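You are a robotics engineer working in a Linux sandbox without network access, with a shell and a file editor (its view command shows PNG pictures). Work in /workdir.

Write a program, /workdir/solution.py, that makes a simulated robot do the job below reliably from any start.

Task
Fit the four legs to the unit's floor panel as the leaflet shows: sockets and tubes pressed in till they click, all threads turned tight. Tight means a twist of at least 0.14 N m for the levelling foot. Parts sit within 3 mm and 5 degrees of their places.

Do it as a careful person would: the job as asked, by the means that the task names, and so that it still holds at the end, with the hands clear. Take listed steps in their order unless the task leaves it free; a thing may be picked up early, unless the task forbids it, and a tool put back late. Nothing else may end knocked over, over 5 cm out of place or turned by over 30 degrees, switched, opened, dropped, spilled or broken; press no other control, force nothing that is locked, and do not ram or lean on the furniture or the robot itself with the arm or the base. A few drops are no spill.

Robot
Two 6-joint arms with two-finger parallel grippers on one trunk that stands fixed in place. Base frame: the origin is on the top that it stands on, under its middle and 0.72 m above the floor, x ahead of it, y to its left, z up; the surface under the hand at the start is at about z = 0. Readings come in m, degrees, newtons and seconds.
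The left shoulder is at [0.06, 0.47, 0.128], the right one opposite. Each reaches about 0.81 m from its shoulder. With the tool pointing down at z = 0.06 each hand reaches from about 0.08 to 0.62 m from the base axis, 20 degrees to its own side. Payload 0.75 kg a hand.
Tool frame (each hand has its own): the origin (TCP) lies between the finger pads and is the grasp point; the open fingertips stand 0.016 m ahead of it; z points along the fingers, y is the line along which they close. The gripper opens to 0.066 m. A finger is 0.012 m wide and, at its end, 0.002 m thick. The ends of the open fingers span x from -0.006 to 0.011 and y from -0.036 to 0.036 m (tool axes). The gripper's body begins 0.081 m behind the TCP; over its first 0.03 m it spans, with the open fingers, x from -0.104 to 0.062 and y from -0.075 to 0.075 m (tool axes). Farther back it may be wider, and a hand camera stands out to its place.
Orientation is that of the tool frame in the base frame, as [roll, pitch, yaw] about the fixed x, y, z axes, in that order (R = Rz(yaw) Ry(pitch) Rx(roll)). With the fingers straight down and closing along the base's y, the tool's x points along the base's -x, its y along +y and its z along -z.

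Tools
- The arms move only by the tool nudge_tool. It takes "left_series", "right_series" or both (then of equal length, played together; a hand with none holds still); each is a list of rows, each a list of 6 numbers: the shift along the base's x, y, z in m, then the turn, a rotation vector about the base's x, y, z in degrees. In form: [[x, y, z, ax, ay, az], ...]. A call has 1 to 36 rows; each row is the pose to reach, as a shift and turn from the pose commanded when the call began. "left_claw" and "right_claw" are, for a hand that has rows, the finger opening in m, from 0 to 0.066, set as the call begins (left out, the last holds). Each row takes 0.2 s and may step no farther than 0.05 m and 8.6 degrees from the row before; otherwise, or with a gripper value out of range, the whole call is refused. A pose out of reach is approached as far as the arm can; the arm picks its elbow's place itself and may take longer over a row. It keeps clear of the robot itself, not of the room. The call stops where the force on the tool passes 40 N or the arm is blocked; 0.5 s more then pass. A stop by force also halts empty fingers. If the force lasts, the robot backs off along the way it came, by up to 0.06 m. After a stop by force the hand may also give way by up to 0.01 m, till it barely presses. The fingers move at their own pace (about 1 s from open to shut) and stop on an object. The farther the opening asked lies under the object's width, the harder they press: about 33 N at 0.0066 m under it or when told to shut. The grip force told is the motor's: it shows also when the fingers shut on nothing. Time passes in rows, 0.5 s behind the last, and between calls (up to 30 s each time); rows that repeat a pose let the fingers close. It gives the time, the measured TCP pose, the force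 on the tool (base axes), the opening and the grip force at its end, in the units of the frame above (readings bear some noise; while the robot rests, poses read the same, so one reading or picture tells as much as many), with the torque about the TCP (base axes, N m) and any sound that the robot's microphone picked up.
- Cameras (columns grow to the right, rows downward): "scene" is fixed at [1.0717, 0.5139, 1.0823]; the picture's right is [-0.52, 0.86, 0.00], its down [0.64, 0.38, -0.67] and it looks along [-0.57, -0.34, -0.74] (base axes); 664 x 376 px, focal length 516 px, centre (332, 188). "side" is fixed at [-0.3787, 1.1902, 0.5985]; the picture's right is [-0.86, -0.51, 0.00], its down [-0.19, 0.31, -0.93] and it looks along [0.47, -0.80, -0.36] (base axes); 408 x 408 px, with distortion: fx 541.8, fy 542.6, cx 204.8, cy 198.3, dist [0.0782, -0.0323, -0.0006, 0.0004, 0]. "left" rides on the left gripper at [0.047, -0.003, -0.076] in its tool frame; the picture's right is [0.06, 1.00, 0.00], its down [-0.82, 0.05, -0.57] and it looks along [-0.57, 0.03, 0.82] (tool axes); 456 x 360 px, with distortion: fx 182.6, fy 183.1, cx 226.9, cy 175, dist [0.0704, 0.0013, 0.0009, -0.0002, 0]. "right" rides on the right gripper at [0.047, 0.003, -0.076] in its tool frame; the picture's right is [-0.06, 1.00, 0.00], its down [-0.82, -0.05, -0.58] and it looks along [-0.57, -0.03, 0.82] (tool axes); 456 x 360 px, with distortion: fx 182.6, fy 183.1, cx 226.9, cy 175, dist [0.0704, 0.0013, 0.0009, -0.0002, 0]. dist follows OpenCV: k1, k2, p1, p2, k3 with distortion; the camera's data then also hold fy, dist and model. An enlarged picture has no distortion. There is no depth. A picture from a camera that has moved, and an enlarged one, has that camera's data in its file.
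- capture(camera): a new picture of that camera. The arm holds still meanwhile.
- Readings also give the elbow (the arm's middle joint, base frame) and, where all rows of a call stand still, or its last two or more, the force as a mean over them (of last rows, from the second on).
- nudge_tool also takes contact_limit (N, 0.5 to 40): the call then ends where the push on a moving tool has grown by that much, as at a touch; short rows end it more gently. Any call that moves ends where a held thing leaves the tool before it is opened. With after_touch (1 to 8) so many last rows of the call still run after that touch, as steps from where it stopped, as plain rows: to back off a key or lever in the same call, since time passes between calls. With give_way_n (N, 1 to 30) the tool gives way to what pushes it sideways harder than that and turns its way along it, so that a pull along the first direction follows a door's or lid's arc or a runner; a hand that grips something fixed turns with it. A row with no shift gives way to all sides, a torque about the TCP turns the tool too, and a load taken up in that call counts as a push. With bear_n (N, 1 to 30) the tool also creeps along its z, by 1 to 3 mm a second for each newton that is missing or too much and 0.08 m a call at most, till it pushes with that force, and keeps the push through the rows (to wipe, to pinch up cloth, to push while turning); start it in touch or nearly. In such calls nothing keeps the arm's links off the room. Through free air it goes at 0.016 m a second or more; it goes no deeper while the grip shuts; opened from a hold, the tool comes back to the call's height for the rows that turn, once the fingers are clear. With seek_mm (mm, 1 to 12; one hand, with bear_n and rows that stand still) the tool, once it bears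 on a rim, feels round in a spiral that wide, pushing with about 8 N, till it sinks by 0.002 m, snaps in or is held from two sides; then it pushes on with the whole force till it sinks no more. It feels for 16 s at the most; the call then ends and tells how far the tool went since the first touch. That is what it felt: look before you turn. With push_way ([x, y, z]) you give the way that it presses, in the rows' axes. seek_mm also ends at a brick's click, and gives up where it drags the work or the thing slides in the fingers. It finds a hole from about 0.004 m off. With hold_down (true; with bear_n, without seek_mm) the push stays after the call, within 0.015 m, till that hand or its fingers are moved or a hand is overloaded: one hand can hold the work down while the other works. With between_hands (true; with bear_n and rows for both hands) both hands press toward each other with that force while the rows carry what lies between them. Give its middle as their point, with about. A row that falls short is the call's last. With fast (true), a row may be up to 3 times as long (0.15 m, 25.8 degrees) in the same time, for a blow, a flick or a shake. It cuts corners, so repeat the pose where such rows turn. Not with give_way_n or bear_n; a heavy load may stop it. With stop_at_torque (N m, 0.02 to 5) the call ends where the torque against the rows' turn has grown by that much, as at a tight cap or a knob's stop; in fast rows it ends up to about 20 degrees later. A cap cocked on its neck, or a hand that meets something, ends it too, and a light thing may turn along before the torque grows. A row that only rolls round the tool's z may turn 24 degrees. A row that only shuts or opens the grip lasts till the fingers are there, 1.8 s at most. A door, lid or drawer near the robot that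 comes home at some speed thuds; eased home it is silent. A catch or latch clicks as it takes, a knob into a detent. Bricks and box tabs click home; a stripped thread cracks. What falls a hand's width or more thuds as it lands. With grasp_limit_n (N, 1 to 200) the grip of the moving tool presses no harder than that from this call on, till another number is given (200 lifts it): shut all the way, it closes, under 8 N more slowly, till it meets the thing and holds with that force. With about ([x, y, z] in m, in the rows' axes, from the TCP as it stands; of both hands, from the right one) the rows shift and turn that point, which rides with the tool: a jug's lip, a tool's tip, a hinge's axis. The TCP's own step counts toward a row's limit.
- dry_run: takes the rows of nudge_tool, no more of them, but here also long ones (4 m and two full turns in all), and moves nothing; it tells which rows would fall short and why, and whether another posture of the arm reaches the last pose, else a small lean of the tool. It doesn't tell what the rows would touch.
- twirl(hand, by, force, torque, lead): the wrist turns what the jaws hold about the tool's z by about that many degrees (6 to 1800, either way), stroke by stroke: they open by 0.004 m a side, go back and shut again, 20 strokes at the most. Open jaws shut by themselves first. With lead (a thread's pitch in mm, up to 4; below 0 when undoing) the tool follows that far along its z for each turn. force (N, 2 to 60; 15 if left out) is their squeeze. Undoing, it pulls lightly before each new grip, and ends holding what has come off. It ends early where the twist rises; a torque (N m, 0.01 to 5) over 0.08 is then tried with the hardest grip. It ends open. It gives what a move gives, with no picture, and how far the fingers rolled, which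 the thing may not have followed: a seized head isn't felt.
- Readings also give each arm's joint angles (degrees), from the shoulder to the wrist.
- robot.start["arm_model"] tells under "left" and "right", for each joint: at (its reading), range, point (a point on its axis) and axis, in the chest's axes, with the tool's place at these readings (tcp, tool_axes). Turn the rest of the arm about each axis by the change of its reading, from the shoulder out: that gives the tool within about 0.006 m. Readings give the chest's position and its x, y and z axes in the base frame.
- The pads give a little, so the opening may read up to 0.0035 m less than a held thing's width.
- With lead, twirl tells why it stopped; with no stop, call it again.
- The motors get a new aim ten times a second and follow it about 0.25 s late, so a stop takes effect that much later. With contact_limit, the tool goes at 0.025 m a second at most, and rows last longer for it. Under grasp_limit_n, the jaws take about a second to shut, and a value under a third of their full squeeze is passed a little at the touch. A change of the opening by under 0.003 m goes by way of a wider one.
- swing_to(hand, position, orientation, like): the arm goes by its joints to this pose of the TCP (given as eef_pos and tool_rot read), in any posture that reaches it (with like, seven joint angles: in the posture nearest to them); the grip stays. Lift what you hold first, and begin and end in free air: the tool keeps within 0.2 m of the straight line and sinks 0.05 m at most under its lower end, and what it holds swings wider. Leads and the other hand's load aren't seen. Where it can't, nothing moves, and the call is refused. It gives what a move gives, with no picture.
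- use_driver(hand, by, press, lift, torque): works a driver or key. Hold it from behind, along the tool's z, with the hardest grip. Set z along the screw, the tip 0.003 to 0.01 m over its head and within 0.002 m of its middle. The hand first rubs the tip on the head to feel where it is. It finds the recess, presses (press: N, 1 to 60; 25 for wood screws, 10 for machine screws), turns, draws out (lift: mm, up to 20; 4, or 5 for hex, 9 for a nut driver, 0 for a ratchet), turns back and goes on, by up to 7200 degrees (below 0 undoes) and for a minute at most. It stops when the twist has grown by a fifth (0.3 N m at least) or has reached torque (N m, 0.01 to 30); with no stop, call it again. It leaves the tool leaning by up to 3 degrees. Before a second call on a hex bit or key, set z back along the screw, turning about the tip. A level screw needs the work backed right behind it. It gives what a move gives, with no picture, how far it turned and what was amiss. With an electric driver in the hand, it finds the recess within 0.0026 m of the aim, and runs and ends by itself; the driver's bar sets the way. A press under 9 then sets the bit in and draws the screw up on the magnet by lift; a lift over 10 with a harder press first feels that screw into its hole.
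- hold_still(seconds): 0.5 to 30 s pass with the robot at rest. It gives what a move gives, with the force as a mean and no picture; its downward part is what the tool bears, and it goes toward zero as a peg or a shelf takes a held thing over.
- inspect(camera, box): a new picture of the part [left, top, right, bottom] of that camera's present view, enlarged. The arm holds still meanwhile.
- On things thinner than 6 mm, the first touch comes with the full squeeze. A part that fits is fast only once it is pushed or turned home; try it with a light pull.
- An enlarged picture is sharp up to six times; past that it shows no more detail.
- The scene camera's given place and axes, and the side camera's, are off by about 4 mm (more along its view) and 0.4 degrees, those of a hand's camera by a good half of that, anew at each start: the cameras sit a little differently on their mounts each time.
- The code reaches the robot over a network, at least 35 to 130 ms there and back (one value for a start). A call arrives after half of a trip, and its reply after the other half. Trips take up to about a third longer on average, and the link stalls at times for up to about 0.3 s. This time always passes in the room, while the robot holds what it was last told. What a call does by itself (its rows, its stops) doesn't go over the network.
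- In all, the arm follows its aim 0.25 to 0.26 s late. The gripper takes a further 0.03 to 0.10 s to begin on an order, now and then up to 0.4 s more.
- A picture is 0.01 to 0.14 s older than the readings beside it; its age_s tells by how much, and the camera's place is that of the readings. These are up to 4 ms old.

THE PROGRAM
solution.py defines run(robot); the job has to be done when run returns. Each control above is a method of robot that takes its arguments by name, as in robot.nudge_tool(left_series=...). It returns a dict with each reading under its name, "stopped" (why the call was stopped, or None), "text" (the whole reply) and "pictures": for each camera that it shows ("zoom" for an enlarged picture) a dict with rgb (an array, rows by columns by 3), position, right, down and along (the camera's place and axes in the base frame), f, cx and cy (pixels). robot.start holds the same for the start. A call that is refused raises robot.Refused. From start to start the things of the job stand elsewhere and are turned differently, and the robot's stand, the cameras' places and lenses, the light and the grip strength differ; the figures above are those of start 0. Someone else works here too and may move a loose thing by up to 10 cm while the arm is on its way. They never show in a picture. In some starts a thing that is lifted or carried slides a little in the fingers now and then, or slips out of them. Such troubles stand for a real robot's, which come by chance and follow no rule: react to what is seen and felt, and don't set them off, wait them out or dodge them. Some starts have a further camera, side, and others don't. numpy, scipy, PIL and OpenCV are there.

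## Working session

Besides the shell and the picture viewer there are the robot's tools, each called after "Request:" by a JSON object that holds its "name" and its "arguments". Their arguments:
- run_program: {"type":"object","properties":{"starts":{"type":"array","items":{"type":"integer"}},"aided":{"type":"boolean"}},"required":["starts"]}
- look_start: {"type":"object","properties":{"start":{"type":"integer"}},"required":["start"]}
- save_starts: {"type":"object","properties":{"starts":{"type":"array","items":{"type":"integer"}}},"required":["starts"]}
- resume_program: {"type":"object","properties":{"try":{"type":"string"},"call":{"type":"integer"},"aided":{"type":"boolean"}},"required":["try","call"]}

Start 0 reads:
time: 0.0
left_eef_pos: [0.3203, 0.1495, 0.2334]
left_tool_rot: [179.0, -0.8, 179.9]
left_wrist_force: [0.4, -0.5, -0.2]
left_ft_torque: [-0.05, -0.02, -0.02]
left_finger_gap: 0.066
left_finger_force: 0.2
left_joint angles: [50.9, 11.5, 0.0, 74.0, 0.0, 95.7, 50.7]
left_elbow: [0.1339, 0.378, 0.4099]
right_eef_pos: [0.3196, -0.1487, 0.2498]
right_tool_rot: [-179.2, -0.8, -179.6]
right_wrist_force: [0.2, 0.1, -0.5]
right_ft_torque: [-0.01, -0.01, 0.01]
right_finger_gap: 0.066
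right_finger_force: 0.0
right_joint angles: [51.0, 11.8, 0.0, 70.6, 0.1, 98.8, 50.6]
right_elbow: [0.1349, -0.3771, 0.4101]
chest position: [0.0002, -0.0001, 0.1281]
chest axes: [[1.0, 0.0004, 0.0], [-0.0004, 1.0, 0.0], [0.0, 0.0, 1.0]]
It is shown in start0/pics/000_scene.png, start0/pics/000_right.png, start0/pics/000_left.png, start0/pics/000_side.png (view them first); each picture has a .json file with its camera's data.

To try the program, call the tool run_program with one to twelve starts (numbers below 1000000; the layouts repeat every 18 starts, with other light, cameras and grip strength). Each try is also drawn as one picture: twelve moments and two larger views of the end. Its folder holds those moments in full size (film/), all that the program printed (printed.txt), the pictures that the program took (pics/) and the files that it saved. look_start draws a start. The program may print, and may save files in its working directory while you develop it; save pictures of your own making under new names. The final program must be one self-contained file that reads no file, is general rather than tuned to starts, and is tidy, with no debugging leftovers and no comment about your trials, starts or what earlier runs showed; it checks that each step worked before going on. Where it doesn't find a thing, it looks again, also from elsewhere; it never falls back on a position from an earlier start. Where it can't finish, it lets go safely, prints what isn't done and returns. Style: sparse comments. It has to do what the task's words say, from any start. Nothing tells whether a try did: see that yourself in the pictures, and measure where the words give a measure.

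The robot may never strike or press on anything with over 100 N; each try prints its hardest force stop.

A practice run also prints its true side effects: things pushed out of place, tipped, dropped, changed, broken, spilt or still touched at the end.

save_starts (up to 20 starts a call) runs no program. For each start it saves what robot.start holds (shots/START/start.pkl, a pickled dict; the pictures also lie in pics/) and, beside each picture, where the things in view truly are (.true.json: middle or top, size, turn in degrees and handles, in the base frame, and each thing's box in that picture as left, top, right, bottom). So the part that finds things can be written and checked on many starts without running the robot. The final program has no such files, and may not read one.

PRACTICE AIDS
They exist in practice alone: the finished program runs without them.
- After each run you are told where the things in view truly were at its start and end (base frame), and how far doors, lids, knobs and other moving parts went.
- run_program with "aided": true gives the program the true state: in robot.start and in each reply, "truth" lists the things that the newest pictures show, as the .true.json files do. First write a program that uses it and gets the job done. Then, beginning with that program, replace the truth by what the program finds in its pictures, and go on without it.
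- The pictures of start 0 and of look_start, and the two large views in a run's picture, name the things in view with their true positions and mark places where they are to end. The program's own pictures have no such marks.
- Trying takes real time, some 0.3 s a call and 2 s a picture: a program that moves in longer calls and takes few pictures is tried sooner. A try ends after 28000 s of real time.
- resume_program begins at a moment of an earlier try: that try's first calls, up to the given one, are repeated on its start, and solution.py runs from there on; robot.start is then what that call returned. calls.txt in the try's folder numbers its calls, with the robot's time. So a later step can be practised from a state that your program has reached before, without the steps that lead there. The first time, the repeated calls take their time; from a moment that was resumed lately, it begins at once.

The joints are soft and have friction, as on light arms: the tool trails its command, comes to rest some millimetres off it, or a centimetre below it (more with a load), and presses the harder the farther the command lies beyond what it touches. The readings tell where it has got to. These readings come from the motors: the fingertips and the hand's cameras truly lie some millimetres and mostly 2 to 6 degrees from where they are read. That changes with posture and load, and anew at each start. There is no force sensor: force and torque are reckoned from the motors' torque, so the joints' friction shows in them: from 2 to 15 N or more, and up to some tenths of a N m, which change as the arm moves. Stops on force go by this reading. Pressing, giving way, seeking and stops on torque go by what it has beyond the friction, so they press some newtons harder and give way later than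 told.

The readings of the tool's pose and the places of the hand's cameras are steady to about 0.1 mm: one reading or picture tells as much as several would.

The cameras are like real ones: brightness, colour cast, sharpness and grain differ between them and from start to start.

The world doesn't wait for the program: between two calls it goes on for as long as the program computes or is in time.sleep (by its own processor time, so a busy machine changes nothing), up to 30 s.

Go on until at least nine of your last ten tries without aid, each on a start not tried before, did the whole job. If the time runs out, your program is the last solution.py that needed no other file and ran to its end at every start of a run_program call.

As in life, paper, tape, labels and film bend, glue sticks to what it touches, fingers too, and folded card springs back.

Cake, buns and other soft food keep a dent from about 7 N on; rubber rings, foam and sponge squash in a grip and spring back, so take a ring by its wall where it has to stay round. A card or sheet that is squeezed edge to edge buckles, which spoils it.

```bash
cd /workdir; ls -laR . | head -60; for f in start0/pics/*.json; do echo $f; cat $f; echo; done; nproc; free -g; python3 -c "import cv2, scipy, numpy; print(cv2.__version__, scipy.__version__, numpy.__version__)"
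```

```text
.:
total 16
drwxr-xr-x  4 agent agent 4096 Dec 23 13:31 .
drwxr-xr-x 22 root  root  4096 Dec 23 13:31 ..
drwxr-xr-x  2 agent agent 4096 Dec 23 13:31 pics
drwxr-xr-x  3 agent agent 4096 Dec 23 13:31 start0

./pics:
total 8
drwxr-xr-x 2 agent agent 4096 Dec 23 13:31 .
drwxr-xr-x 4 agent agent 4096 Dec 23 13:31 ..

./start0:
total 12
drwxr-xr-x 3 agent agent 4096 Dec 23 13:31 .
drwxr-xr-x 4 agent agent 4096 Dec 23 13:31 ..
drwxr-xr-x 2 agent agent 4096 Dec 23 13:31 pics

./start0/pics:
total 1144
drwxr-xr-x 2 agent agent   4096 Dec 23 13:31 .
drwxr-xr-x 3 agent agent   4096 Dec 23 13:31 ..
-rw-r--r-- 1 agent agent    275 Jan  1  1970 000_left.json
-rw-r--r-- 1 agent agent 208761 Jan  1  1970 000_left.png
-rw-r--r-- 1 agent agent    278 Jan  1  1970 000_right.json
-rw-r--r-- 1 agent agent 241493 Jan  1  1970 000_right.png
-rw-r--r-- 1 agent agent    197 Jan  1  1970 000_scene.json
-rw-r--r-- 1 agent agent 405262 Jan  1  1970 000_scene.png
-rw-r--r-- 1 agent agent    279 Jan  1  1970 000_side.json
-rw-r--r-- 1 agent agent 288161 Jan  1  1970 000_side.png
start0/pics/000_left.json
{"position": [0.2726, 0.1456, 0.3092], "right": [-0.0568, 0.9982, 0.0175], "down": [0.8248, 0.037, 0.5642], "along": [0.5625, 0.0464, -0.8255], "f": 182.6, "cx": 226.9, "cy": 175.0, "fy": 183.1, "dist": [0.0704, 0.0013, 0.0009, -0.0002, 0], "model": "radial", "age_s": 0.042}
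start0/pics/000_right.json
{"position": [0.2733, -0.1452, 0.3251], "right": [0.0529, 0.9985, -0.0155], "down": [0.8248, -0.035, 0.5643], "along": [0.5629, -0.0426, -0.8254], "f": 182.6, "cx": 226.9, "cy": 175.0, "fy": 183.1, "dist": [0.0704, 0.0013, 0.0009, -0.0002, 0], "model": "radial", "age_s": 0.034}
start0/pics/000_scene.json
{"position": [1.0717, 0.5139, 1.0823], "right": [-0.5152, 0.8571, 0.0], "down": [0.6365, 0.3826, -0.6696], "along": [-0.5739, -0.345, -0.7427], "f": 516.5, "cx": 332.0, "cy": 188.0, "age_s": 0.038}
start0/pics/000_side.json
{"position": [-0.3787, 1.1902, 0.5985], "right": [-0.8604, -0.5096, 0.0], "down": [-0.1851, 0.3125, -0.9317], "along": [0.4748, -0.8016, -0.3632], "f": 541.8, "cx": 204.8, "cy": 198.3, "fy": 542.6, "dist": [0.0782, -0.0323, -0.0006, 0.0004, 0], "model": "radial", "age_s": 0.047}
2
               total        used        free      shared  buff/cache   available
Mem:               3           0           3           0           0           3
Swap:              0           0           0
4.12.0 1.16.1 2.3.5
```

View /workdir/start0/pics/000_scene.png

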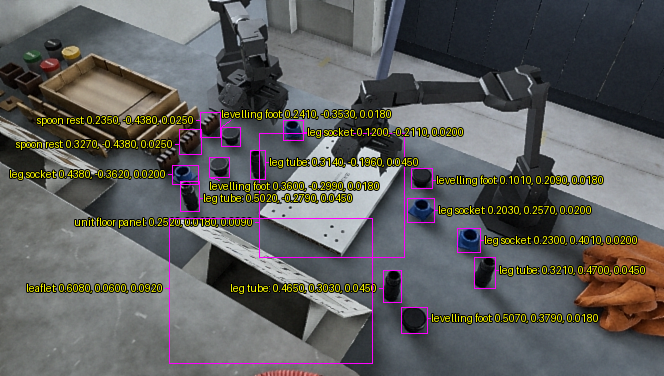

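View /workdir/start0/pics/000_right.png

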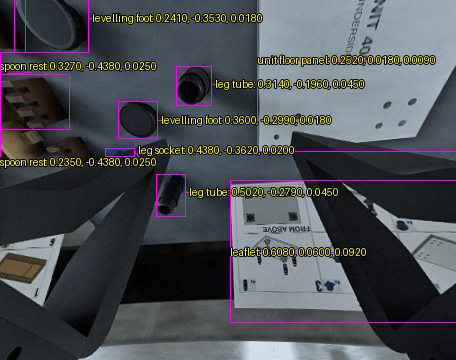

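View /workdir/start0/pics/000_left.png

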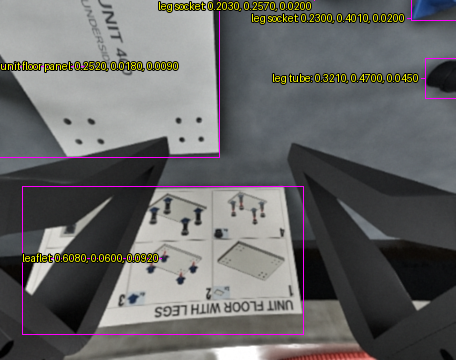

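View /workdir/start0/pics/000_side.png

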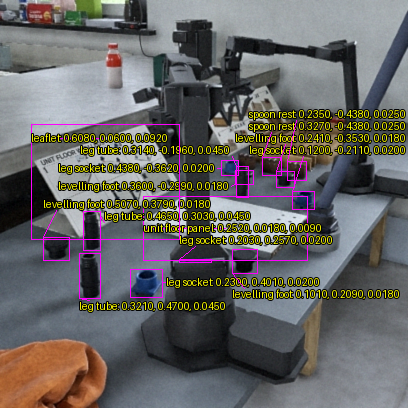

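Request:
{"name": "save_starts", "arguments": {"starts": [0,1,2,3,4,5,6,7,8,9,10,11,12,13,14,15,16,17]}}

```text
shots/0: start.pkl, pics/000_scene.true.json, pics/000_right.true.json, pics/000_left.true.json, pics/000_side.true.json
shots/1: start.pkl, pics/000_scene.true.json, pics/000_right.true.json, pics/000_left.true.json, pics/000_side.true.json
shots/2: start.pkl, pics/000_scene.true.json, pics/000_right.true.json, pics/000_left.true.json, pics/000_side.true.json
shots/3: start.pkl, pics/000_scene.true.json, pics/000_right.true.json, pics/000_left.true.json, pics/000_side.true.json
shots/4: start.pkl, pics/000_scene.true.json, pics/000_right.true.json, pics/000_left.true.json, pics/000_side.true.json
shots/5: start.pkl, pics/000_scene.true.json, pics/000_right.true.json, pics/000_left.true.json, pics/000_side.true.json
shots/6: start.pkl, pics/000_scene.true.json, pics/000_right.true.json, pics/000_left.true.json, pics/000_side.true.json
shots/7: start.pkl, pics/000_scene.true.json, pics/000_right.true.json, pics/000_left.true.json, pics/000_side.true.json
shots/8: start.pkl, pics/000_scene.true.json, pics/000_right.true.json, pics/000_left.true.json, pics/000_side.true.json
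shots/9: start.pkl, pics/000_scene.true.json, pics/000_right.true.json, pics/000_left.true.json, pics/000_side.true.json
shots/10: start.pkl, pics/000_scene.true.json, pics/000_right.true.json, pics/000_left.true.json, pics/000_side.true.json
shots/11: start.pkl, pics/000_scene.true.json, pics/000_right.true.json, pics/000_left.true.json, pics/000_side.true.json
shots/12: start.pkl, pics/000_scene.true.json, pics/000_right.true.json, pics/000_left.true.json, pics/000_side.true.json
shots/13: start.pkl, pics/000_scene.true.json, pics/000_right.true.json, pics/000_left.true.json, pics/000_side.true.json
shots/14: start.pkl, pics/000_scene.true.json, pics/000_right.true.json, pics/000_left.true.json, pics/000_side.true.json
shots/15: start.pkl, pics/000_scene.true.json, pics/000_right.true.json, pics/000_left.true.json, pics/000_side.true.json
shots/16: start.pkl, pics/000_scene.true.json, pics/000_right.true.json, pics/000_left.true.json, pics/000_side.true.json
shots/17: start.pkl, pics/000_scene.true.json, pics/000_right.true.json, pics/000_left.true.json, pics/000_side.true.json
```

```bash
cd /workdir; ls -R shots | head -40; cat shots/0/pics/*scene.true.json
```

```text
shots:
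0
1
10
11
12
13
14
15
16
17
2
3
4
5
6
7
8
9

shots/0:
pics
start.pkl

shots/0/pics:
000_left.json
000_left.png
000_left.true.json
000_right.json
000_right.png
000_right.true.json
000_scene.json
000_scene.png
000_scene.true.json
000_side.json
000_side.png
000_side.true.json

shots/1:
pics
{"time_s": 0.0, "things": [{"name": "unit floor panel", "centre": [0.252, 0.018, 0.009], "size": [0.364, 0.25, 0.018], "yaw": 1.0, "tilt": 0, "foot_top_z": [0.0, 0.018], "box": [259, 133, 404, 257]}, {"name": "leg socket", "centre": [0.203, 0.257, 0.02], "size": [0.052, 0.052, 0.04], "yaw": -99.0, "tilt": 0, "foot_top_z": [0.0, 0.04], "box": [407, 198, 434, 222]}, {"name": "leg tube", "centre": [0.465, 0.303, 0.045], "size": [0.039, 0.039, 0.09], "yaw": 153.0, "tilt": 0, "foot_top_z": [0.0, 0.09], "box": [383, 270, 401, 302]}, {"name": "levelling foot", "centre": [0.507, 0.379, 0.018], "size": [0.055, 0.055, 0.036], "yaw": -89.0, "tilt": 0, "foot_top_z": [0.0, 0.036], "box": [401, 307, 427, 333]}, {"name": "leg socket", "centre": [0.438, -0.362, 0.02], "size": [0.052, 0.052, 0.04], "yaw": 176.0, "tilt": 0, "foot_top_z": [0.0, 0.04], "box": [172, 165, 198, 184]}, {"name": "leg tube", "centre": [0.502, -0.279, 0.045], "size": [0.039, 0.039, 0.09], "yaw": -42.0, "tilt": 0, "foot_top_z": [0.0, 0.09], "box": [180, 181, 199, 211]}, {"name": "levelling foot", "centre": [0.36, -0.299, 0.018], "size": [0.055, 0.055, 0.036], "yaw": 87.0, "tilt": 0, "foot_top_z": [0.0, 0.036], "box": [209, 157, 229, 177]}, {"name": "leg socket", "centre": [0.23, 0.401, 0.02], "size": [0.052, 0.052, 0.04], "yaw": 13.0, "tilt": 0, "foot_top_z": [0.0, 0.04], "box": [457, 228, 480, 252]}, {"name": "leg tube", "centre": [0.321, 0.47, 0.045], "size": [0.039, 0.039, 0.09], "yaw": 108.0, "tilt": 0, "foot_top_z": [0.0, 0.09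], "box": [474, 257, 495, 288]}, {"name": "levelling foot", "centre": [0.101, 0.209, 0.018], "size": [0.055, 0.055, 0.036], "yaw": 120.0, "tilt": 0, "foot_top_z": [0.0, 0.036], "box": [411, 168, 432, 188]}, {"name": "leg socket", "centre": [0.12, -0.211, 0.02], "size": [0.052, 0.052, 0.04], "yaw": -134.0, "tilt": 0, "foot_top_z": [0.0, 0.04], "box": [283, 120, 303, 140]}, {"name": "leg tube", "centre": [0.314, -0.196, 0.045], "size": [0.039, 0.039, 0.09], "yaw": -166.0, "tilt": 0, "foot_top_z": [0.0, 0.09], "box": [250, 150, 265, 179]}, {"name": "levelling foot", "centre": [0.241, -0.353, 0.018], "size": [0.055, 0.055, 0.036], "yaw": -88.0, "tilt": 0, "foot_top_z": [0.0, 0.036], "box": [221, 127, 240, 146]}, {"name": "leaflet", "centre": [0.608, 0.06, 0.092], "size": [0.45, 0.172, 0.184], "yaw": -91.0, "tilt": 0, "foot_top_z": [0.0, 0.184], "box": [169, 218, 372, 363]}, {"name": "spoon rest", "centre": [0.327, -0.438, 0.025], "size": [0.059, 0.02, 0.05], "yaw": 0.0, "tilt": 0, "foot_top_z": [0.0, 0.05], "box": [179, 129, 201, 154]}, {"name": "spoon rest", "centre": [0.235, -0.438, 0.025], "size": [0.059, 0.02, 0.05], "yaw": 0.0, "tilt": 0, "foot_top_z": [0.0, 0.05], "box": [200, 112, 220, 137]}]}
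```

```bash
cd /workdir; cat > /tmp/a.py <<'E'
import pickle, json, glob, numpy as np
s=pickle.load(open('shots/0/start.pkl','rb'))
for k,v in s.items():
    if k=='pictures':
        for c,p in v.items(): print(c,{a:(b if a!='rgb' else b.shape) for a,b in p.items()})
    else: print(k,v)
for i in range(18):
    T={}
    for f in glob.glob(f'shots/{i}/pics/*.true.json'):
        for t in json.load(open(f))['things']:
            T[(t['name'],tuple(t['centre']))]=t
    print('---',i)
    for k in sorted(T): print('  ',k[0],k[1],T[k]['size'],T[k]['yaw'],T[k]['tilt'])
E
python3 /tmp/a.py
python3 - <<'E'
from PIL import Image
W,H=664,376
for part in range(3):
    im=Image.new('RGB',(W*2,H*3))
    for j in range(6):
        p=Image.open(f'/workdir/shots/{part*6+j}/pics/000_scene.png'); print(p.size)
        im.paste(p,((j%2)*W,(j//2)*H))
    im.save(f'/tmp/m{part}.png')
E
```

```text
stopped None
text time: 0.0
left_eef_pos: [0.3203, 0.1495, 0.2334]
left_tool_rot: [179.0, -0.8, 179.9]
left_wrist_force: [0.4, -0.5, -0.2]
left_ft_torque: [-0.05, -0.02, -0.02]
left_finger_gap: 0.066
left_finger_force: 0.2
left_joint angles: [50.9, 11.5, 0.0, 74.0, 0.0, 95.7, 50.7]
left_elbow: [0.1339, 0.378, 0.4099]
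right_eef_pos: [0.3196, -0.1487, 0.2498]
right_tool_rot: [-179.2, -0.8, -179.6]
right_wrist_force: [0.2, 0.1, -0.5]
right_ft_torque: [-0.01, -0.01, 0.01]
right_finger_gap: 0.066
right_finger_force: 0.0
right_joint angles: [51.0, 11.8, 0.0, 70.6, 0.1, 98.8, 50.6]
right_elbow: [0.1349, -0.3771, 0.4101]
chest position: [0.0002, -0.0001, 0.1281]
chest axes: [[1.0, 0.0004, 0.0], [-0.0004, 1.0, 0.0], [0.0, 0.0, 1.0]]
time 0.0
left_eef_pos [0.3203, 0.1495, 0.2334]
left_tool_rot [179.0, -0.8, 179.9]
left_wrist_force [0.4, -0.5, -0.2]
left_ft_torque [-0.05, -0.02, -0.02]
left_finger_gap 0.066
left_finger_force 0.2
left_joint angles [50.9, 11.5, 0.0, 74.0, 0.0, 95.7, 50.7]
left_elbow [0.1339, 0.378, 0.4099]
right_eef_pos [0.3196, -0.1487, 0.2498]
right_tool_rot [-179.2, -0.8, -179.6]
right_wrist_force [0.2, 0.1, -0.5]
right_ft_torque [-0.01, -0.01, 0.01]
right_finger_gap 0.066
right_finger_force 0.0
right_joint angles [51.0, 11.8, 0.0, 70.6, 0.1, 98.8, 50.6]
right_elbow [0.1349, -0.3771, 0.4101]
chest position [0.0002, -0.0001, 0.1281]
chest axes [[1.0, 0.0004, 0.0], [-0.0004, 1.0, 0.0], [0.0, 0.0, 1.0]]
scene {'position': array([1.0717, 0.5139, 1.0823]), 'right': array([-0.5152,  0.8571,  0.    ]), 'down': array([ 0.6365,  0.3826, -0.6696]), 'along': array([-0.5739, -0.345 , -0.7427]), 'f': 516.5, 'cx': 332.0, 'cy': 188.0, 'age_s': 0.038, 'rgb': (376, 664, 3)}
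right {'position': array([ 0.2733, -0.1452,  0.3251]), 'right': array([ 0.0529,  0.9985, -0.0155]), 'down': array([ 0.8248, -0.035 ,  0.5643]), 'along': array([ 0.5629, -0.0426, -0.8254]), 'f': 182.6, 'cx': 226.9, 'cy': 175.0, 'fy': 183.1, 'dist': array([ 0.0704,  0.0013,  0.0009, -0.0002,  0.    ]), 'model': 'radial', 'age_s': 0.034, 'rgb': (360, 456, 3)}
left {'position': array([0.2726, 0.1456, 0.3092]), 'right': array([-0.0568,  0.9982,  0.0175]), 'down': array([0.8248, 0.037 , 0.5642]), 'along': array([ 0.5625,  0.0464, -0.8255]), 'f': 182.6, 'cx': 226.9, 'cy': 175.0, 'fy': 183.1, 'dist': array([ 0.0704,  0.0013,  0.0009, -0.0002,  0.    ]), 'model': 'radial', 'age_s': 0.042, 'rgb': (360, 456, 3)}
side {'position': array([-0.3787,  1.1902,  0.5985]), 'right': array([-0.8604, -0.5096,  0.    ]), 'down': array([-0.1851,  0.3125, -0.9317]), 'along': array([ 0.4748, -0.8016, -0.3632]), 'f': 541.8, 'cx': 204.8, 'cy': 198.3, 'fy': 542.6, 'dist': array([ 0.0782, -0.0323, -0.0006,  0.0004,  0.    ]), 'model': 'radial', 'age_s': 0.047, 'rgb': (408, 408, 3)}
arm_model {'left': {'at': [50.91, 11.53, 0.0, 74.05, 0.05, 95.7, 50.71], 'range': [[-175.0, 175.0], [-104.0, 70.0], [0.0, 0.0], [2.0, 178.0], [-175.0, 175.0], [-105.0, 126.0], [-175.0, 175.0]], 'point': [[0.06, 0.47, -0.048], [0.06, 0.47, 0.0], [0.06, 0.47, 0.0], [0.1346, 0.3782, 0.2821], [0.2603, 0.2234, 0.2975], [0.3232, 0.146, 0.3052], [0.3217, 0.1478, 0.2005]], 'axis': [[0.0, 0.0, -1.0], [0.7761, 0.6306, 0.0], [0.0, 0.0, 0.0], [0.7761, 0.6306, 0.0], [-0.6287, 0.7738, -0.0771], [0.7762, 0.6305, -0.0008], [0.0147, -0.0168, 0.9998]], 'slides': [False, False, False, False, False, False, False], 'tcp': [0.3204, 0.1494, 0.1055], 'tool_axes': [[-0.9999, 0.0026, 0.0139], [0.0029, 0.9999, 0.0168], [-0.0139, 0.0168, -0.9998]]},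 'right': {'at': [51.01, 11.79, 0.0, 70.58, 0.1, 98.8, 50.58], 'range': [[-175.0, 175.0], [-104.0, 70.0], [0.0, 0.0], [2.0, 178.0], [-175.0, 175.0], [-105.0, 126.0], [-175.0, 175.0]], 'point': [[0.06, -0.47, -0.048], [0.06, -0.47, 0.0], [0.06, -0.47, 0.0], [0.1353, -0.377, 0.2815], [0.26, -0.2229, 0.3081], [0.3223, -0.1459, 0.3213], [0.3208, -0.1474, 0.2166]], 'axis': [[0.0, 0.0, 1.0], [-0.7773, 0.6291, 0.0], [0.0, 0.0, 0.0], [-0.7773, 0.6291, 0.0], [0.6236, 0.7704, 0.1327], [-0.7774, 0.629, 0.0017], [-0.0141, -0.0148, -0.9998]], 'slides': [False, False, False, False, False, False, False], 'tcp': [0.3196, -0.1489, 0.1216], 'tool_axes': [[-0.9999, -0.007, 0.0134], [-0.0072, 0.9999, -0.0147], [-0.0133, -0.0148, -0.9998]]}}
--- 0
   leaflet (0.608, 0.06, 0.092) [0.45, 0.172, 0.184] -91.0 0
   leg socket (0.12, -0.211, 0.02) [0.052, 0.052, 0.04] -134.0 0
   leg socket (0.203, 0.257, 0.02) [0.052, 0.052, 0.04] -99.0 0
   leg socket (0.23, 0.401, 0.02) [0.052, 0.052, 0.04] 13.0 0
   leg socket (0.438, -0.362, 0.02) [0.052, 0.052, 0.04] 176.0 0
   leg tube (0.314, -0.196, 0.045) [0.039, 0.039, 0.09] -166.0 0
   leg tube (0.321, 0.47, 0.045) [0.039, 0.039, 0.09] 108.0 0
   leg tube (0.465, 0.303, 0.045) [0.039, 0.039, 0.09] 153.0 0
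   leg tube (0.502, -0.279, 0.045) [0.039, 0.039, 0.09] -42.0 0
   levelling foot (0.101, 0.209, 0.018) [0.055, 0.055, 0.036] 120.0 0
   levelling foot (0.241, -0.353, 0.018) [0.055, 0.055, 0.036] -88.0 0
   levelling foot (0.36, -0.299, 0.018) [0.055, 0.055, 0.036] 87.0 0
   levelling foot (0.507, 0.379, 0.018) [0.055, 0.055, 0.036] -89.0 0
   spoon rest (0.235, -0.438, 0.025) [0.059, 0.02, 0.05] 0.0 0
   spoon rest (0.327, -0.438, 0.025) [0.059, 0.02, 0.05] 0.0 0
   unit floor panel (0.252, 0.018, 0.009) [0.364, 0.25, 0.018] 1.0 0
--- 1
   cross divider (0.315, -0.51, 0.027) [0.205, 0.008, 0.044] 0.0 0
   leg socket (0.049, 0.281, 0.02) [0.052, 0.052, 0.04] 16.0 0
   leg socket (0.082, -0.275, 0.02) [0.052, 0.052, 0.04] -109.0 0
   leg socket (0.182, 0.408, 0.02) [0.052, 0.052, 0.04] 11.0 0
   leg socket (0.346, -0.324, 0.02) [0.052, 0.052, 0.04] -109.0 0
   leg tube (0.219, 0.313, 0.045) [0.039, 0.039, 0.09] -36.0 0
   leg tube (0.363, 0.46, 0.045) [0.039, 0.039, 0.09] 91.0 0
   leg tube (0.403, -0.245, 0.045) [0.039, 0.039, 0.09] 160.0 0
   leg tube (0.5, -0.378, 0.045) [0.039, 0.039, 0.09] -49.0 0
   levelling foot (0.172, -0.05, 0.018) [0.055, 0.055, 0.036] -177.0 0
   levelling foot (0.293, -0.198, 0.018) [0.055, 0.055, 0.036] 133.0 0
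   levelling foot (0.298, 0.342, 0.018) [0.055, 0.055, 0.036] 167.0 0
   levelling foot (0.426, 0.298, 0.018) [0.055, 0.055, 0.036] 110.0 0
   spoon rest (0.327, -0.438, 0.025) [0.059, 0.02, 0.05] 0.0 0
   spoon rest (0.419, -0.438, 0.025) [0.059, 0.02, 0.05] 0.0 0
   unit floor panel (0.353, 0.048, 0.009) [0.364, 0.25, 0.018] -93.0 0
--- 2
   cross divider (0.315, -0.51, 0.027) [0.205, 0.008, 0.044] 0.0 0
   leg socket (0.095, -0.084, 0.02) [0.052, 0.052, 0.04] -72.0 0
   leg socket (0.258, 0.3, 0.02) [0.052, 0.052, 0.04] -75.0 0
   leg socket (0.466, 0.418, 0.02) [0.052, 0.052, 0.04] 139.0 0
   leg socket (0.606, -0.279, 0.02) [0.052, 0.052, 0.04] 92.0 0
   leg tube (0.155, -0.239, 0.045) [0.039, 0.039, 0.09] 172.0 0
   leg tube (0.158, 0.283, 0.045) [0.039, 0.039, 0.09] -135.0 0
   leg tube (0.267, -0.177, 0.045) [0.039, 0.039, 0.09] -168.0 0
   leg tube (0.348, 0.331, 0.045) [0.039, 0.039, 0.09] -91.0 0
   levelling foot (0.101, 0.03, 0.018) [0.055, 0.055, 0.036] 55.0 0
   levelling foot (0.244, 0.39, 0.018) [0.055, 0.055, 0.036] 166.0 0
   levelling foot (0.258, -0.359, 0.018) [0.055, 0.055, 0.036] 124.0 0
   levelling foot (0.37, 0.431, 0.018) [0.055, 0.055, 0.036] 2.0 0
   spoon rest (0.327, -0.438, 0.025) [0.059, 0.02, 0.05] 0.0 0
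   spoon rest (0.419, -0.438, 0.025) [0.059, 0.02, 0.05] 0.0 0
   unit floor panel (0.319, 0.052, 0.009) [0.364, 0.25, 0.018] -90.0 0
--- 3
   leaflet (0.597, -0.024, 0.092) [0.45, 0.172, 0.184] -91.0 0
   leg socket (0.24, 0.287, 0.02) [0.052, 0.052, 0.04] 137.0 0
   leg socket (0.265, -0.314, 0.02) [0.052, 0.052, 0.04] -132.0 0
   leg socket (0.286, 0.397, 0.02) [0.052, 0.052, 0.04] -16.0 0
   leg socket (0.302, -0.421, 0.02) [0.052, 0.052, 0.04] -96.0 0
   leg tube (0.115, -0.297, 0.045) [0.039, 0.039, 0.09] 148.0 0
   leg tube (0.352, 0.269, 0.045) [0.039, 0.039, 0.09] 170.0 0
   leg tube (0.43, 0.284, 0.045) [0.039, 0.039, 0.09] 71.0 0
   leg tube (0.517, -0.447, 0.045) [0.039, 0.039, 0.09] -141.0 0
   levelling foot (0.146, 0.272, 0.018) [0.055, 0.055, 0.036] 78.0 0
   levelling foot (0.379, -0.237, 0.018) [0.055, 0.055, 0.036] -9.0 0
   levelling foot (0.439, -0.325, 0.018) [0.055, 0.055, 0.036] -129.0 0
   levelling foot (0.595, 0.279, 0.018) [0.055, 0.055, 0.036] 168.0 0
   spoon rest (0.235, -0.488, 0.025) [0.059, 0.02, 0.05] 0.0 0
   spoon rest (0.327, -0.488, 0.025) [0.059, 0.02, 0.05] 0.0 0
   unit floor panel (0.311, -0.005, 0.009) [0.364, 0.25, 0.018] -92.0 0
--- 4
   leg socket (0.101, 0.002, 0.02) [0.052, 0.052, 0.04] 21.0 0
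   leg socket (0.209, 0.497, 0.02) [0.052, 0.052, 0.04] -168.0 0
   leg socket (0.31, 0.58, 0.02) [0.052, 0.052, 0.04] 131.0 0
   leg socket (0.457, -0.003, 0.02) [0.052, 0.052, 0.04] -87.0 0
   leg tube (0.156, -0.088, 0.045) [0.039, 0.039, 0.09] -156.0 0
   leg tube (0.28, 0.454, 0.045) [0.039, 0.039, 0.09] -95.0 0
   leg tube (0.363, -0.045, 0.045) [0.039, 0.039, 0.09] -7.0 0
   leg tube (0.429, 0.608, 0.045) [0.039, 0.039, 0.09] 72.0 0
   levelling foot (0.136, 0.599, 0.018) [0.055, 0.055, 0.036] -55.0 0
   levelling foot (0.245, 0.017, 0.018) [0.055, 0.055, 0.036] -109.0 0
   levelling foot (0.342, -0.128, 0.018) [0.055, 0.055, 0.036] -76.0 0
   levelling foot (0.363, 0.434, 0.018) [0.055, 0.055, 0.036] 177.0 0
   spoon rest (0.235, -0.238, 0.025) [0.059, 0.02, 0.05] 0.0 0
   spoon rest (0.327, -0.238, 0.025) [0.059, 0.02, 0.05] 0.0 0
   spoon rest (0.419, -0.238, 0.025) [0.059, 0.02, 0.05] 0.0 0
   unit floor panel (0.244, 0.227, 0.009) [0.364, 0.25, 0.018] -11.0 0
--- 5
   leaflet (0.608, 0.032, 0.092) [0.45, 0.172, 0.184] -91.0 0
   leg socket (0.207, 0.218, 0.02) [0.052, 0.052, 0.04] -9.0 0
   leg socket (0.348, -0.343, 0.02) [0.052, 0.052, 0.04] -68.0 0
   leg socket (0.454, -0.338, 0.02) [0.052, 0.052, 0.04] 114.0 0
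   leg socket (0.547, 0.343, 0.02) [0.052, 0.052, 0.04] -91.0 0
   leg tube (0.172, -0.324, 0.045) [0.039, 0.039, 0.09] 1.0 0
   leg tube (0.294, 0.473, 0.045) [0.039, 0.039, 0.09] 31.0 0
   leg tube (0.305, -0.153, 0.045) [0.039, 0.039, 0.09] -125.0 0
   leg tube (0.412, 0.484, 0.045) [0.039, 0.039, 0.09] 38.0 0
   levelling foot (0.262, -0.291, 0.018) [0.055, 0.055, 0.036] 23.0 0
   levelling foot (0.299, 0.351, 0.018) [0.055, 0.055, 0.036] -128.0 0
   levelling foot (0.388, 0.306, 0.018) [0.055, 0.055, 0.036] -92.0 0
   levelling foot (0.462, -0.203, 0.018) [0.055, 0.055, 0.036] -35.0 0
   spoon rest (0.327, -0.438, 0.025) [0.059, 0.02, 0.05] 0.0 0
   spoon rest (0.419, -0.438, 0.025) [0.059, 0.02, 0.05] 0.0 0
   unit floor panel (0.293, 0.021, 0.009) [0.364, 0.25, 0.018] -1.0 0
--- 6
   leaflet (0.557, 0.013, 0.092) [0.45, 0.172, 0.184] -94.0 0
   leg socket (0.191, 0.388, 0.02) [0.052, 0.052, 0.04] 85.0 0
   leg socket (0.218, -0.161, 0.02) [0.052, 0.052, 0.04] 81.0 0
   leg socket (0.417, -0.359, 0.02) [0.052, 0.052, 0.04] 85.0 0
   leg socket (0.457, 0.323, 0.02) [0.052, 0.052, 0.04] -124.0 0
   leg tube (0.279, 0.377, 0.045) [0.039, 0.039, 0.09] 52.0 0
   leg tube (0.293, -0.217, 0.045) [0.039, 0.039, 0.09] 99.0 0
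   leg tube (0.341, -0.15, 0.045) [0.039, 0.039, 0.09] -107.0 0
   leg tube (0.351, 0.32, 0.045) [0.039, 0.039, 0.09] -166.0 0
   levelling foot (0.136, -0.332, 0.018) [0.055, 0.055, 0.036] 78.0 0
   levelling foot (0.197, 0.29, 0.018) [0.055, 0.055, 0.036] -52.0 0
   levelling foot (0.448, -0.273, 0.018) [0.055, 0.055, 0.036] -144.0 0
   levelling foot (0.541, 0.432, 0.018) [0.055, 0.055, 0.036] 174.0 0
   spoon rest (0.327, -0.438, 0.025) [0.059, 0.02, 0.05] 0.0 0
   spoon rest (0.419, -0.438, 0.025) [0.059, 0.02, 0.05] 0.0 0
   unit floor panel (0.249, 0.06, 0.009) [0.364, 0.25, 0.018] 1.0 0
--- 7
   leaflet (0.601, 0.039, 0.092) [0.45, 0.172, 0.184] -90.0 0
   leg socket (0.13, 0.294, 0.02) [0.052, 0.052, 0.04] 125.0 0
   leg socket (0.257, -0.254, 0.02) [0.052, 0.052, 0.04] 93.0 0
   leg socket (0.385, 0.362, 0.02) [0.052, 0.052, 0.04] 154.0 0
   leg socket (0.437, -0.17, 0.02) [0.052, 0.052, 0.04] -10.0 0
   leg tube (0.401, -0.304, 0.045) [0.039, 0.039, 0.09] -43.0 0
   leg tube (0.447, 0.102, 0.045) [0.039, 0.039, 0.09] -101.0 0
   leg tube (0.456, 0.258, 0.045) [0.039, 0.039, 0.09] 16.0 0
   leg tube (0.561, -0.238, 0.045) [0.039, 0.039, 0.09] 93.0 0
   levelling foot (0.143, -0.238, 0.018) [0.055, 0.055, 0.036] 50.0 0
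   levelling foot (0.259, 0.346, 0.018) [0.055, 0.055, 0.036] -138.0 0
   levelling foot (0.26, -0.354, 0.018) [0.055, 0.055, 0.036] 94.0 0
   levelling foot (0.476, 0.381, 0.018) [0.055, 0.055, 0.036] 179.0 0
   spoon rest (0.327, -0.438, 0.025) [0.059, 0.02, 0.05] 0.0 0
   spoon rest (0.419, -0.438, 0.025) [0.059, 0.02, 0.05] 0.0 0
   unit floor panel (0.254, 0.037, 0.009) [0.364, 0.25, 0.018] 87.0 0
--- 8
   leaflet (0.596, 0.108, 0.092) [0.45, 0.172, 0.184] -89.0 0
   leg socket (0.127, 0.35, 0.02) [0.052, 0.052, 0.04] 118.0 0
   leg socket (0.247, -0.278, 0.02) [0.052, 0.052, 0.04] 4.0 0
   leg socket (0.375, -0.227, 0.02) [0.052, 0.052, 0.04] 37.0 0
   leg socket (0.451, 0.296, 0.02) [0.052, 0.052, 0.04] 54.0 0
   leg tube (0.186, -0.35, 0.045) [0.039, 0.039, 0.09] -80.0 0
   leg tube (0.235, 0.272, 0.045) [0.039, 0.039, 0.09] 108.0 0
   leg tube (0.499, 0.437, 0.045) [0.039, 0.039, 0.09] 106.0 0
   leg tube (0.512, -0.248, 0.045) [0.039, 0.039, 0.09] -98.0 0
   levelling foot (0.154, -0.173, 0.018) [0.055, 0.055, 0.036] -85.0 0
   levelling foot (0.25, -0.143, 0.018) [0.055, 0.055, 0.036] -54.0 0
   levelling foot (0.287, 0.348, 0.018) [0.055, 0.055, 0.036] -169.0 0
   levelling foot (0.339, 0.26, 0.018) [0.055, 0.055, 0.036] -32.0 0
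   spoon rest (0.327, -0.438, 0.025) [0.059, 0.02, 0.05] 0.0 0
   spoon rest (0.419, -0.438, 0.025) [0.059, 0.02, 0.05] 0.0 0
   unit floor panel (0.263, 0.077, 0.009) [0.364, 0.25, 0.018] 179.0 0
--- 9
   cross divider (0.315, -0.454, 0.027) [0.205, 0.008, 0.044] 0.0 0
   cross divider (0.315, -0.41, 0.027) [0.205, 0.008, 0.044] 0.0 0
   leg socket (0.068, -0.191, 0.02) [0.052, 0.052, 0.04] 116.0 0
   leg socket (0.233, 0.486, 0.02) [0.052, 0.052, 0.04] 138.0 0
   leg socket (0.25, 0.348, 0.02) [0.052, 0.052, 0.04] 40.0 0
   leg socket (0.523, -0.281, 0.02) [0.052, 0.052, 0.04] 83.0 0
   leg tube (0.144, 0.334, 0.045) [0.039, 0.039, 0.09] -76.0 0
   leg tube (0.152, 0.551, 0.055) [0.039, 0.039, 0.09] 120.0 1
   leg tube (0.374, -0.161, 0.045) [0.039, 0.039, 0.09] -120.0 0
   leg tube (0.461, -0.126, 0.045) [0.039, 0.039, 0.09] -48.0 0
   levelling foot (0.159, -0.131, 0.018) [0.055, 0.055, 0.036] -133.0 0
   levelling foot (0.249, -0.131, 0.018) [0.055, 0.055, 0.036] 107.0 0
   levelling foot (0.367, 0.353, 0.018) [0.055, 0.055, 0.036] 79.0 0
   levelling foot (0.448, 0.47, 0.018) [0.055, 0.055, 0.036] 152.0 0
   spoon rest (0.419, -0.338, 0.025) [0.059, 0.02, 0.05] 0.0 0
   unit floor panel (0.281, 0.119, 0.009) [0.364, 0.25, 0.018] -164.0 0
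--- 10
   leaflet (0.596, 0.057, 0.092) [0.45, 0.172, 0.184] -95.0 0
   leg socket (0.099, 0.015, 0.02) [0.052, 0.052, 0.04] -55.0 0
   leg socket (0.285, 0.465, 0.02) [0.052, 0.052, 0.04] -72.0 0
   leg socket (0.499, -0.267, 0.02) [0.052, 0.052, 0.04] -31.0 0
   leg socket (0.555, 0.35, 0.02) [0.052, 0.052, 0.04] -66.0 0
   leg tube (0.132, 0.245, 0.045) [0.039, 0.039, 0.09] -16.0 0
   leg tube (0.316, 0.257, 0.045) [0.039, 0.039, 0.09] -88.0 0
   leg tube (0.371, -0.312, 0.045) [0.039, 0.039, 0.09] -167.0 0
   leg tube (0.498, -0.399, 0.045) [0.039, 0.039, 0.09] -22.0 0
   levelling foot (0.113, 0.164, 0.018) [0.055, 0.055, 0.036] 51.0 0
   levelling foot (0.118, 0.343, 0.018) [0.055, 0.055, 0.036] 156.0 0
   levelling foot (0.248, -0.373, 0.018) [0.055, 0.055, 0.036] -92.0 0
   levelling foot (0.252, -0.285, 0.018) [0.055, 0.055, 0.036] -65.0 0
   spoon rest (0.235, -0.438, 0.025) [0.059, 0.02, 0.05] 0.0 0
   spoon rest (0.327, -0.438, 0.025) [0.059, 0.02, 0.05] 0.0 0
   unit floor panel (0.346, 0.021, 0.009) [0.364, 0.25, 0.018] -89.0 0
--- 11
   leaflet (0.599, -0.01, 0.092) [0.45, 0.172, 0.184] -90.0 0
   leg socket (0.073, -0.325, 0.02) [0.052, 0.052, 0.04] -175.0 0
   leg socket (0.184, 0.365, 0.02) [0.052, 0.052, 0.04] -49.0 0
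   leg socket (0.266, 0.277, 0.02) [0.052, 0.052, 0.04] 94.0 0
   leg socket (0.549, -0.409, 0.02) [0.052, 0.052, 0.04] -123.0 0
   leg tube (0.147, 0.183, 0.045) [0.039, 0.039, 0.09] -47.0 0
   leg tube (0.408, 0.332, 0.045) [0.039, 0.039, 0.09] -64.0 0
   leg tube (0.423, -0.229, 0.045) [0.039, 0.039, 0.09] -173.0 0
   leg tube (0.485, -0.314, 0.045) [0.039, 0.039, 0.09] -167.0 0
   levelling foot (0.28, 0.376, 0.018) [0.055, 0.055, 0.036] -69.0 0
   levelling foot (0.302, -0.345, 0.018) [0.055, 0.055, 0.036] -101.0 0
   levelling foot (0.35, -0.252, 0.018) [0.055, 0.055, 0.036] -77.0 0
   levelling foot (0.516, 0.272, 0.018) [0.055, 0.055, 0.036] 116.0 0
   spoon rest (0.327, -0.488, 0.025) [0.059, 0.02, 0.05] 0.0 0
   spoon rest (0.419, -0.488, 0.025) [0.059, 0.02, 0.05] 0.0 0
   unit floor panel (0.333, 0.001, 0.009) [0.364, 0.25, 0.018] -85.0 0
--- 12
   leaflet (0.591, 0.057, 0.092) [0.45, 0.172, 0.184] -90.0 0
   leg socket (0.059, -0.134, 0.02) [0.052, 0.052, 0.04] 131.0 0
   leg socket (0.11, 0.3, 0.02) [0.052, 0.052, 0.04] 73.0 0
   leg socket (0.211, -0.328, 0.02) [0.052, 0.052, 0.04] -112.0 0
   leg socket (0.28, 0.441, 0.02) [0.052, 0.052, 0.04] 99.0 0
   leg tube (0.34, -0.308, 0.045) [0.039, 0.039, 0.09] -110.0 0
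   leg tube (0.37, 0.476, 0.045) [0.039, 0.039, 0.09] -129.0 0
   leg tube (0.567, -0.291, 0.045) [0.039, 0.039, 0.09] -121.0 0
   leg tube (0.587, 0.406, 0.045) [0.039, 0.039, 0.09] -175.0 0
   levelling foot (0.128, 0.166, 0.018) [0.055, 0.055, 0.036] -149.0 0
   levelling foot (0.294, -0.226, 0.018) [0.055, 0.055, 0.036] -56.0 0
   levelling foot (0.342, 0.312, 0.018) [0.055, 0.055, 0.036] -8.0 0
   levelling foot (0.446, 0.33, 0.018) [0.055, 0.055, 0.036] 37.0 0
   unit floor panel (0.351, 0.02, 0.009) [0.364, 0.25, 0.018] -88.0 0
--- 13
   leaflet (0.595, 0.074, 0.092) [0.45, 0.172, 0.184] -94.0 0
   leg socket (0.073, 0.097, 0.02) [0.052, 0.052, 0.04] 90.0 0
   leg socket (0.178, -0.228, 0.02) [0.052, 0.052, 0.04] 158.0 0
   leg socket (0.293, 0.348, 0.02) [0.052, 0.052, 0.04] -164.0 0
   leg socket (0.359, -0.228, 0.02) [0.052, 0.052, 0.04] 107.0 0
   leg tube (0.147, 0.044, 0.045) [0.039, 0.039, 0.09] 99.0 0
   leg tube (0.163, 0.313, 0.045) [0.039, 0.039, 0.09] 84.0 0
   leg tube (0.367, 0.278, 0.045) [0.039, 0.039, 0.09] -61.0 0
   leg tube (0.542, -0.299, 0.045) [0.039, 0.039, 0.09] -101.0 0
   levelling foot (0.074, 0.325, 0.018) [0.055, 0.055, 0.036] 116.0 0
   levelling foot (0.253, -0.373, 0.018) [0.055, 0.055, 0.036] -85.0 0
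   levelling foot (0.415, -0.324, 0.018) [0.055, 0.055, 0.036] -102.0 0
   levelling foot (0.444, 0.466, 0.018) [0.055, 0.055, 0.036] 138.0 0
   spoon rest (0.327, -0.438, 0.025) [0.059, 0.02, 0.05] 0.0 0
   spoon rest (0.419, -0.438, 0.025) [0.059, 0.02, 0.05] 0.0 0
   unit floor panel (0.337, 0.02, 0.009) [0.364, 0.25, 0.018] 92.0 0
--- 14
   cross divider (0.315, -0.56, 0.027) [0.205, 0.008, 0.044] 0.0 0
   leg socket (0.124, 0.353, 0.02) [0.052, 0.052, 0.04] 144.0 0
   leg socket (0.16, 0.266, 0.02) [0.052, 0.052, 0.04] -139.0 0
   leg socket (0.391, -0.317, 0.02) [0.052, 0.052, 0.04] 157.0 0
   leg socket (0.441, -0.406, 0.02) [0.052, 0.052, 0.04] -73.0 0
   leg tube (0.21, -0.283, 0.045) [0.039, 0.039, 0.09] 74.0 0
   leg tube (0.222, -0.436, 0.045) [0.039, 0.039, 0.09] -114.0 0
   leg tube (0.27, 0.222, 0.045) [0.039, 0.039, 0.09] 132.0 0
   leg tube (0.472, 0.23, 0.045) [0.039, 0.039, 0.09] 48.0 0
   levelling foot (0.107, -0.293, 0.018) [0.055, 0.055, 0.036] -157.0 0
   levelling foot (0.353, 0.287, 0.018) [0.055, 0.055, 0.036] -59.0 0
   levelling foot (0.391, 0.413, 0.018) [0.055, 0.055, 0.036] -107.0 0
   levelling foot (0.534, -0.339, 0.018) [0.055, 0.055, 0.036] -28.0 0
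   spoon rest (0.327, -0.488, 0.025) [0.059, 0.02, 0.05] 0.0 0
   spoon rest (0.419, -0.488, 0.025) [0.059, 0.02, 0.05] 0.0 0
   unit floor panel (0.353, -0.029, 0.009) [0.364, 0.25, 0.018] -86.0 0
--- 15
   leaflet (0.597, 0.021, 0.092) [0.45, 0.172, 0.184] -91.0 0
   leg socket (0.204, -0.195, 0.02) [0.052, 0.052, 0.04] -56.0 0
   leg socket (0.212, -0.35, 0.02) [0.052, 0.052, 0.04] -88.0 0
   leg socket (0.294, 0.399, 0.02) [0.052, 0.052, 0.04] 144.0 0
   leg socket (0.495, 0.411, 0.02) [0.052, 0.052, 0.04] -150.0 0
   leg tube (0.377, 0.311, 0.045) [0.039, 0.039, 0.09] -129.0 0
   leg tube (0.41, -0.286, 0.045) [0.039, 0.039, 0.09] 172.0 0
   leg tube (0.473, 0.088, 0.045) [0.039, 0.039, 0.09] -179.0 0
   leg tube (0.524, -0.285, 0.045) [0.039, 0.039, 0.09] 18.0 0
   levelling foot (0.048, -0.099, 0.018) [0.055, 0.055, 0.036] 46.0 0
   levelling foot (0.051, 0.27, 0.018) [0.055, 0.055, 0.036] -52.0 0
   levelling foot (0.277, 0.302, 0.018) [0.055, 0.055, 0.036] -126.0 0
   levelling foot (0.604, -0.335, 0.018) [0.055, 0.055, 0.036] 107.0 0
   spoon rest (0.327, -0.438, 0.025) [0.059, 0.02, 0.05] 0.0 0
   spoon rest (0.419, -0.438, 0.025) [0.059, 0.02, 0.05] 0.0 0
   unit floor panel (0.315, 0.04, 0.009) [0.364, 0.25, 0.018] -90.0 0
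--- 16
   leaflet (0.595, 0.008, 0.092) [0.45, 0.172, 0.184] -92.0 0
   leg socket (0.14, 0.243, 0.02) [0.052, 0.052, 0.04] 123.0 0
   leg socket (0.345, -0.287, 0.02) [0.052, 0.052, 0.04] -142.0 0
   leg socket (0.417, 0.358, 0.02) [0.052, 0.052, 0.04] -37.0 0
   leg socket (0.44, -0.218, 0.02) [0.052, 0.052, 0.04] -36.0 0
   leg tube (0.38, 0.274, 0.045) [0.039, 0.039, 0.09] -157.0 0
   leg tube (0.436, -0.344, 0.045) [0.039, 0.039, 0.09] -53.0 0
   leg tube (0.518, 0.397, 0.045) [0.039, 0.039, 0.09] 21.0 0
   leg tube (0.551, -0.269, 0.045) [0.039, 0.039, 0.09] 109.0 0
   levelling foot (0.176, -0.271, 0.018) [0.055, 0.055, 0.036] -147.0 0
   levelling foot (0.206, -0.371, 0.018) [0.055, 0.055, 0.036] 81.0 0
   levelling foot (0.247, 0.349, 0.018) [0.055, 0.055, 0.036] 36.0 0
   levelling foot (0.354, 0.474, 0.018) [0.055, 0.055, 0.036] 5.0 0
   spoon rest (0.327, -0.438, 0.025) [0.059, 0.02, 0.05] 0.0 0
   spoon rest (0.419, -0.438, 0.025) [0.059, 0.02, 0.05] 0.0 0
   unit floor panel (0.33, 0.039, 0.009) [0.364, 0.25, 0.018] -93.0 0
--- 17
   leaflet (0.616, -0.062, 0.092) [0.45, 0.172, 0.184] -91.0 0
   leg socket (0.17, -0.281, 0.02) [0.052, 0.052, 0.04] 94.0 0
   leg socket (0.313, -0.364, 0.02) [0.052, 0.052, 0.04] -73.0 0
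   leg socket (0.387, 0.296, 0.02) [0.052, 0.052, 0.04] -161.0 0
   leg socket (0.395, 0.403, 0.02) [0.052, 0.052, 0.04] 108.0 0
   leg tube (0.265, 0.417, 0.045) [0.039, 0.039, 0.09] 60.0 0
   leg tube (0.42, -0.387, 0.045) [0.039, 0.039, 0.09] -111.0 0
   leg tube (0.457, -0.284, 0.045) [0.039, 0.039, 0.09] -69.0 0
   leg tube (0.496, 0.375, 0.045) [0.039, 0.039, 0.09] -131.0 0
   levelling foot (0.17, 0.256, 0.018) [0.055, 0.055, 0.036] -18.0 0
   levelling foot (0.216, -0.374, 0.018) [0.055, 0.055, 0.036] -76.0 0
   levelling foot (0.285, 0.267, 0.018) [0.055, 0.055, 0.036] 47.0 0
   levelling foot (0.291, -0.274, 0.018) [0.055, 0.055, 0.036] 40.0 0
   spoon rest (0.327, -0.488, 0.025) [0.059, 0.02, 0.05] 0.0 0
   spoon rest (0.419, -0.488, 0.025) [0.059, 0.02, 0.05] 0.0 0
   unit floor panel (0.315, -0.01, 0.009) [0.364, 0.25, 0.018] -90.0 0
(664, 376)
(664, 376)
(664, 376)
(664, 376)
(664, 376)
(664, 376)
(664, 376)
(664, 376)
(664, 376)
(664, 376)
(664, 376)
(664, 376)
(664, 376)
(664, 376)
(664, 376)
(664, 376)
(664, 376)
(664, 376)
```

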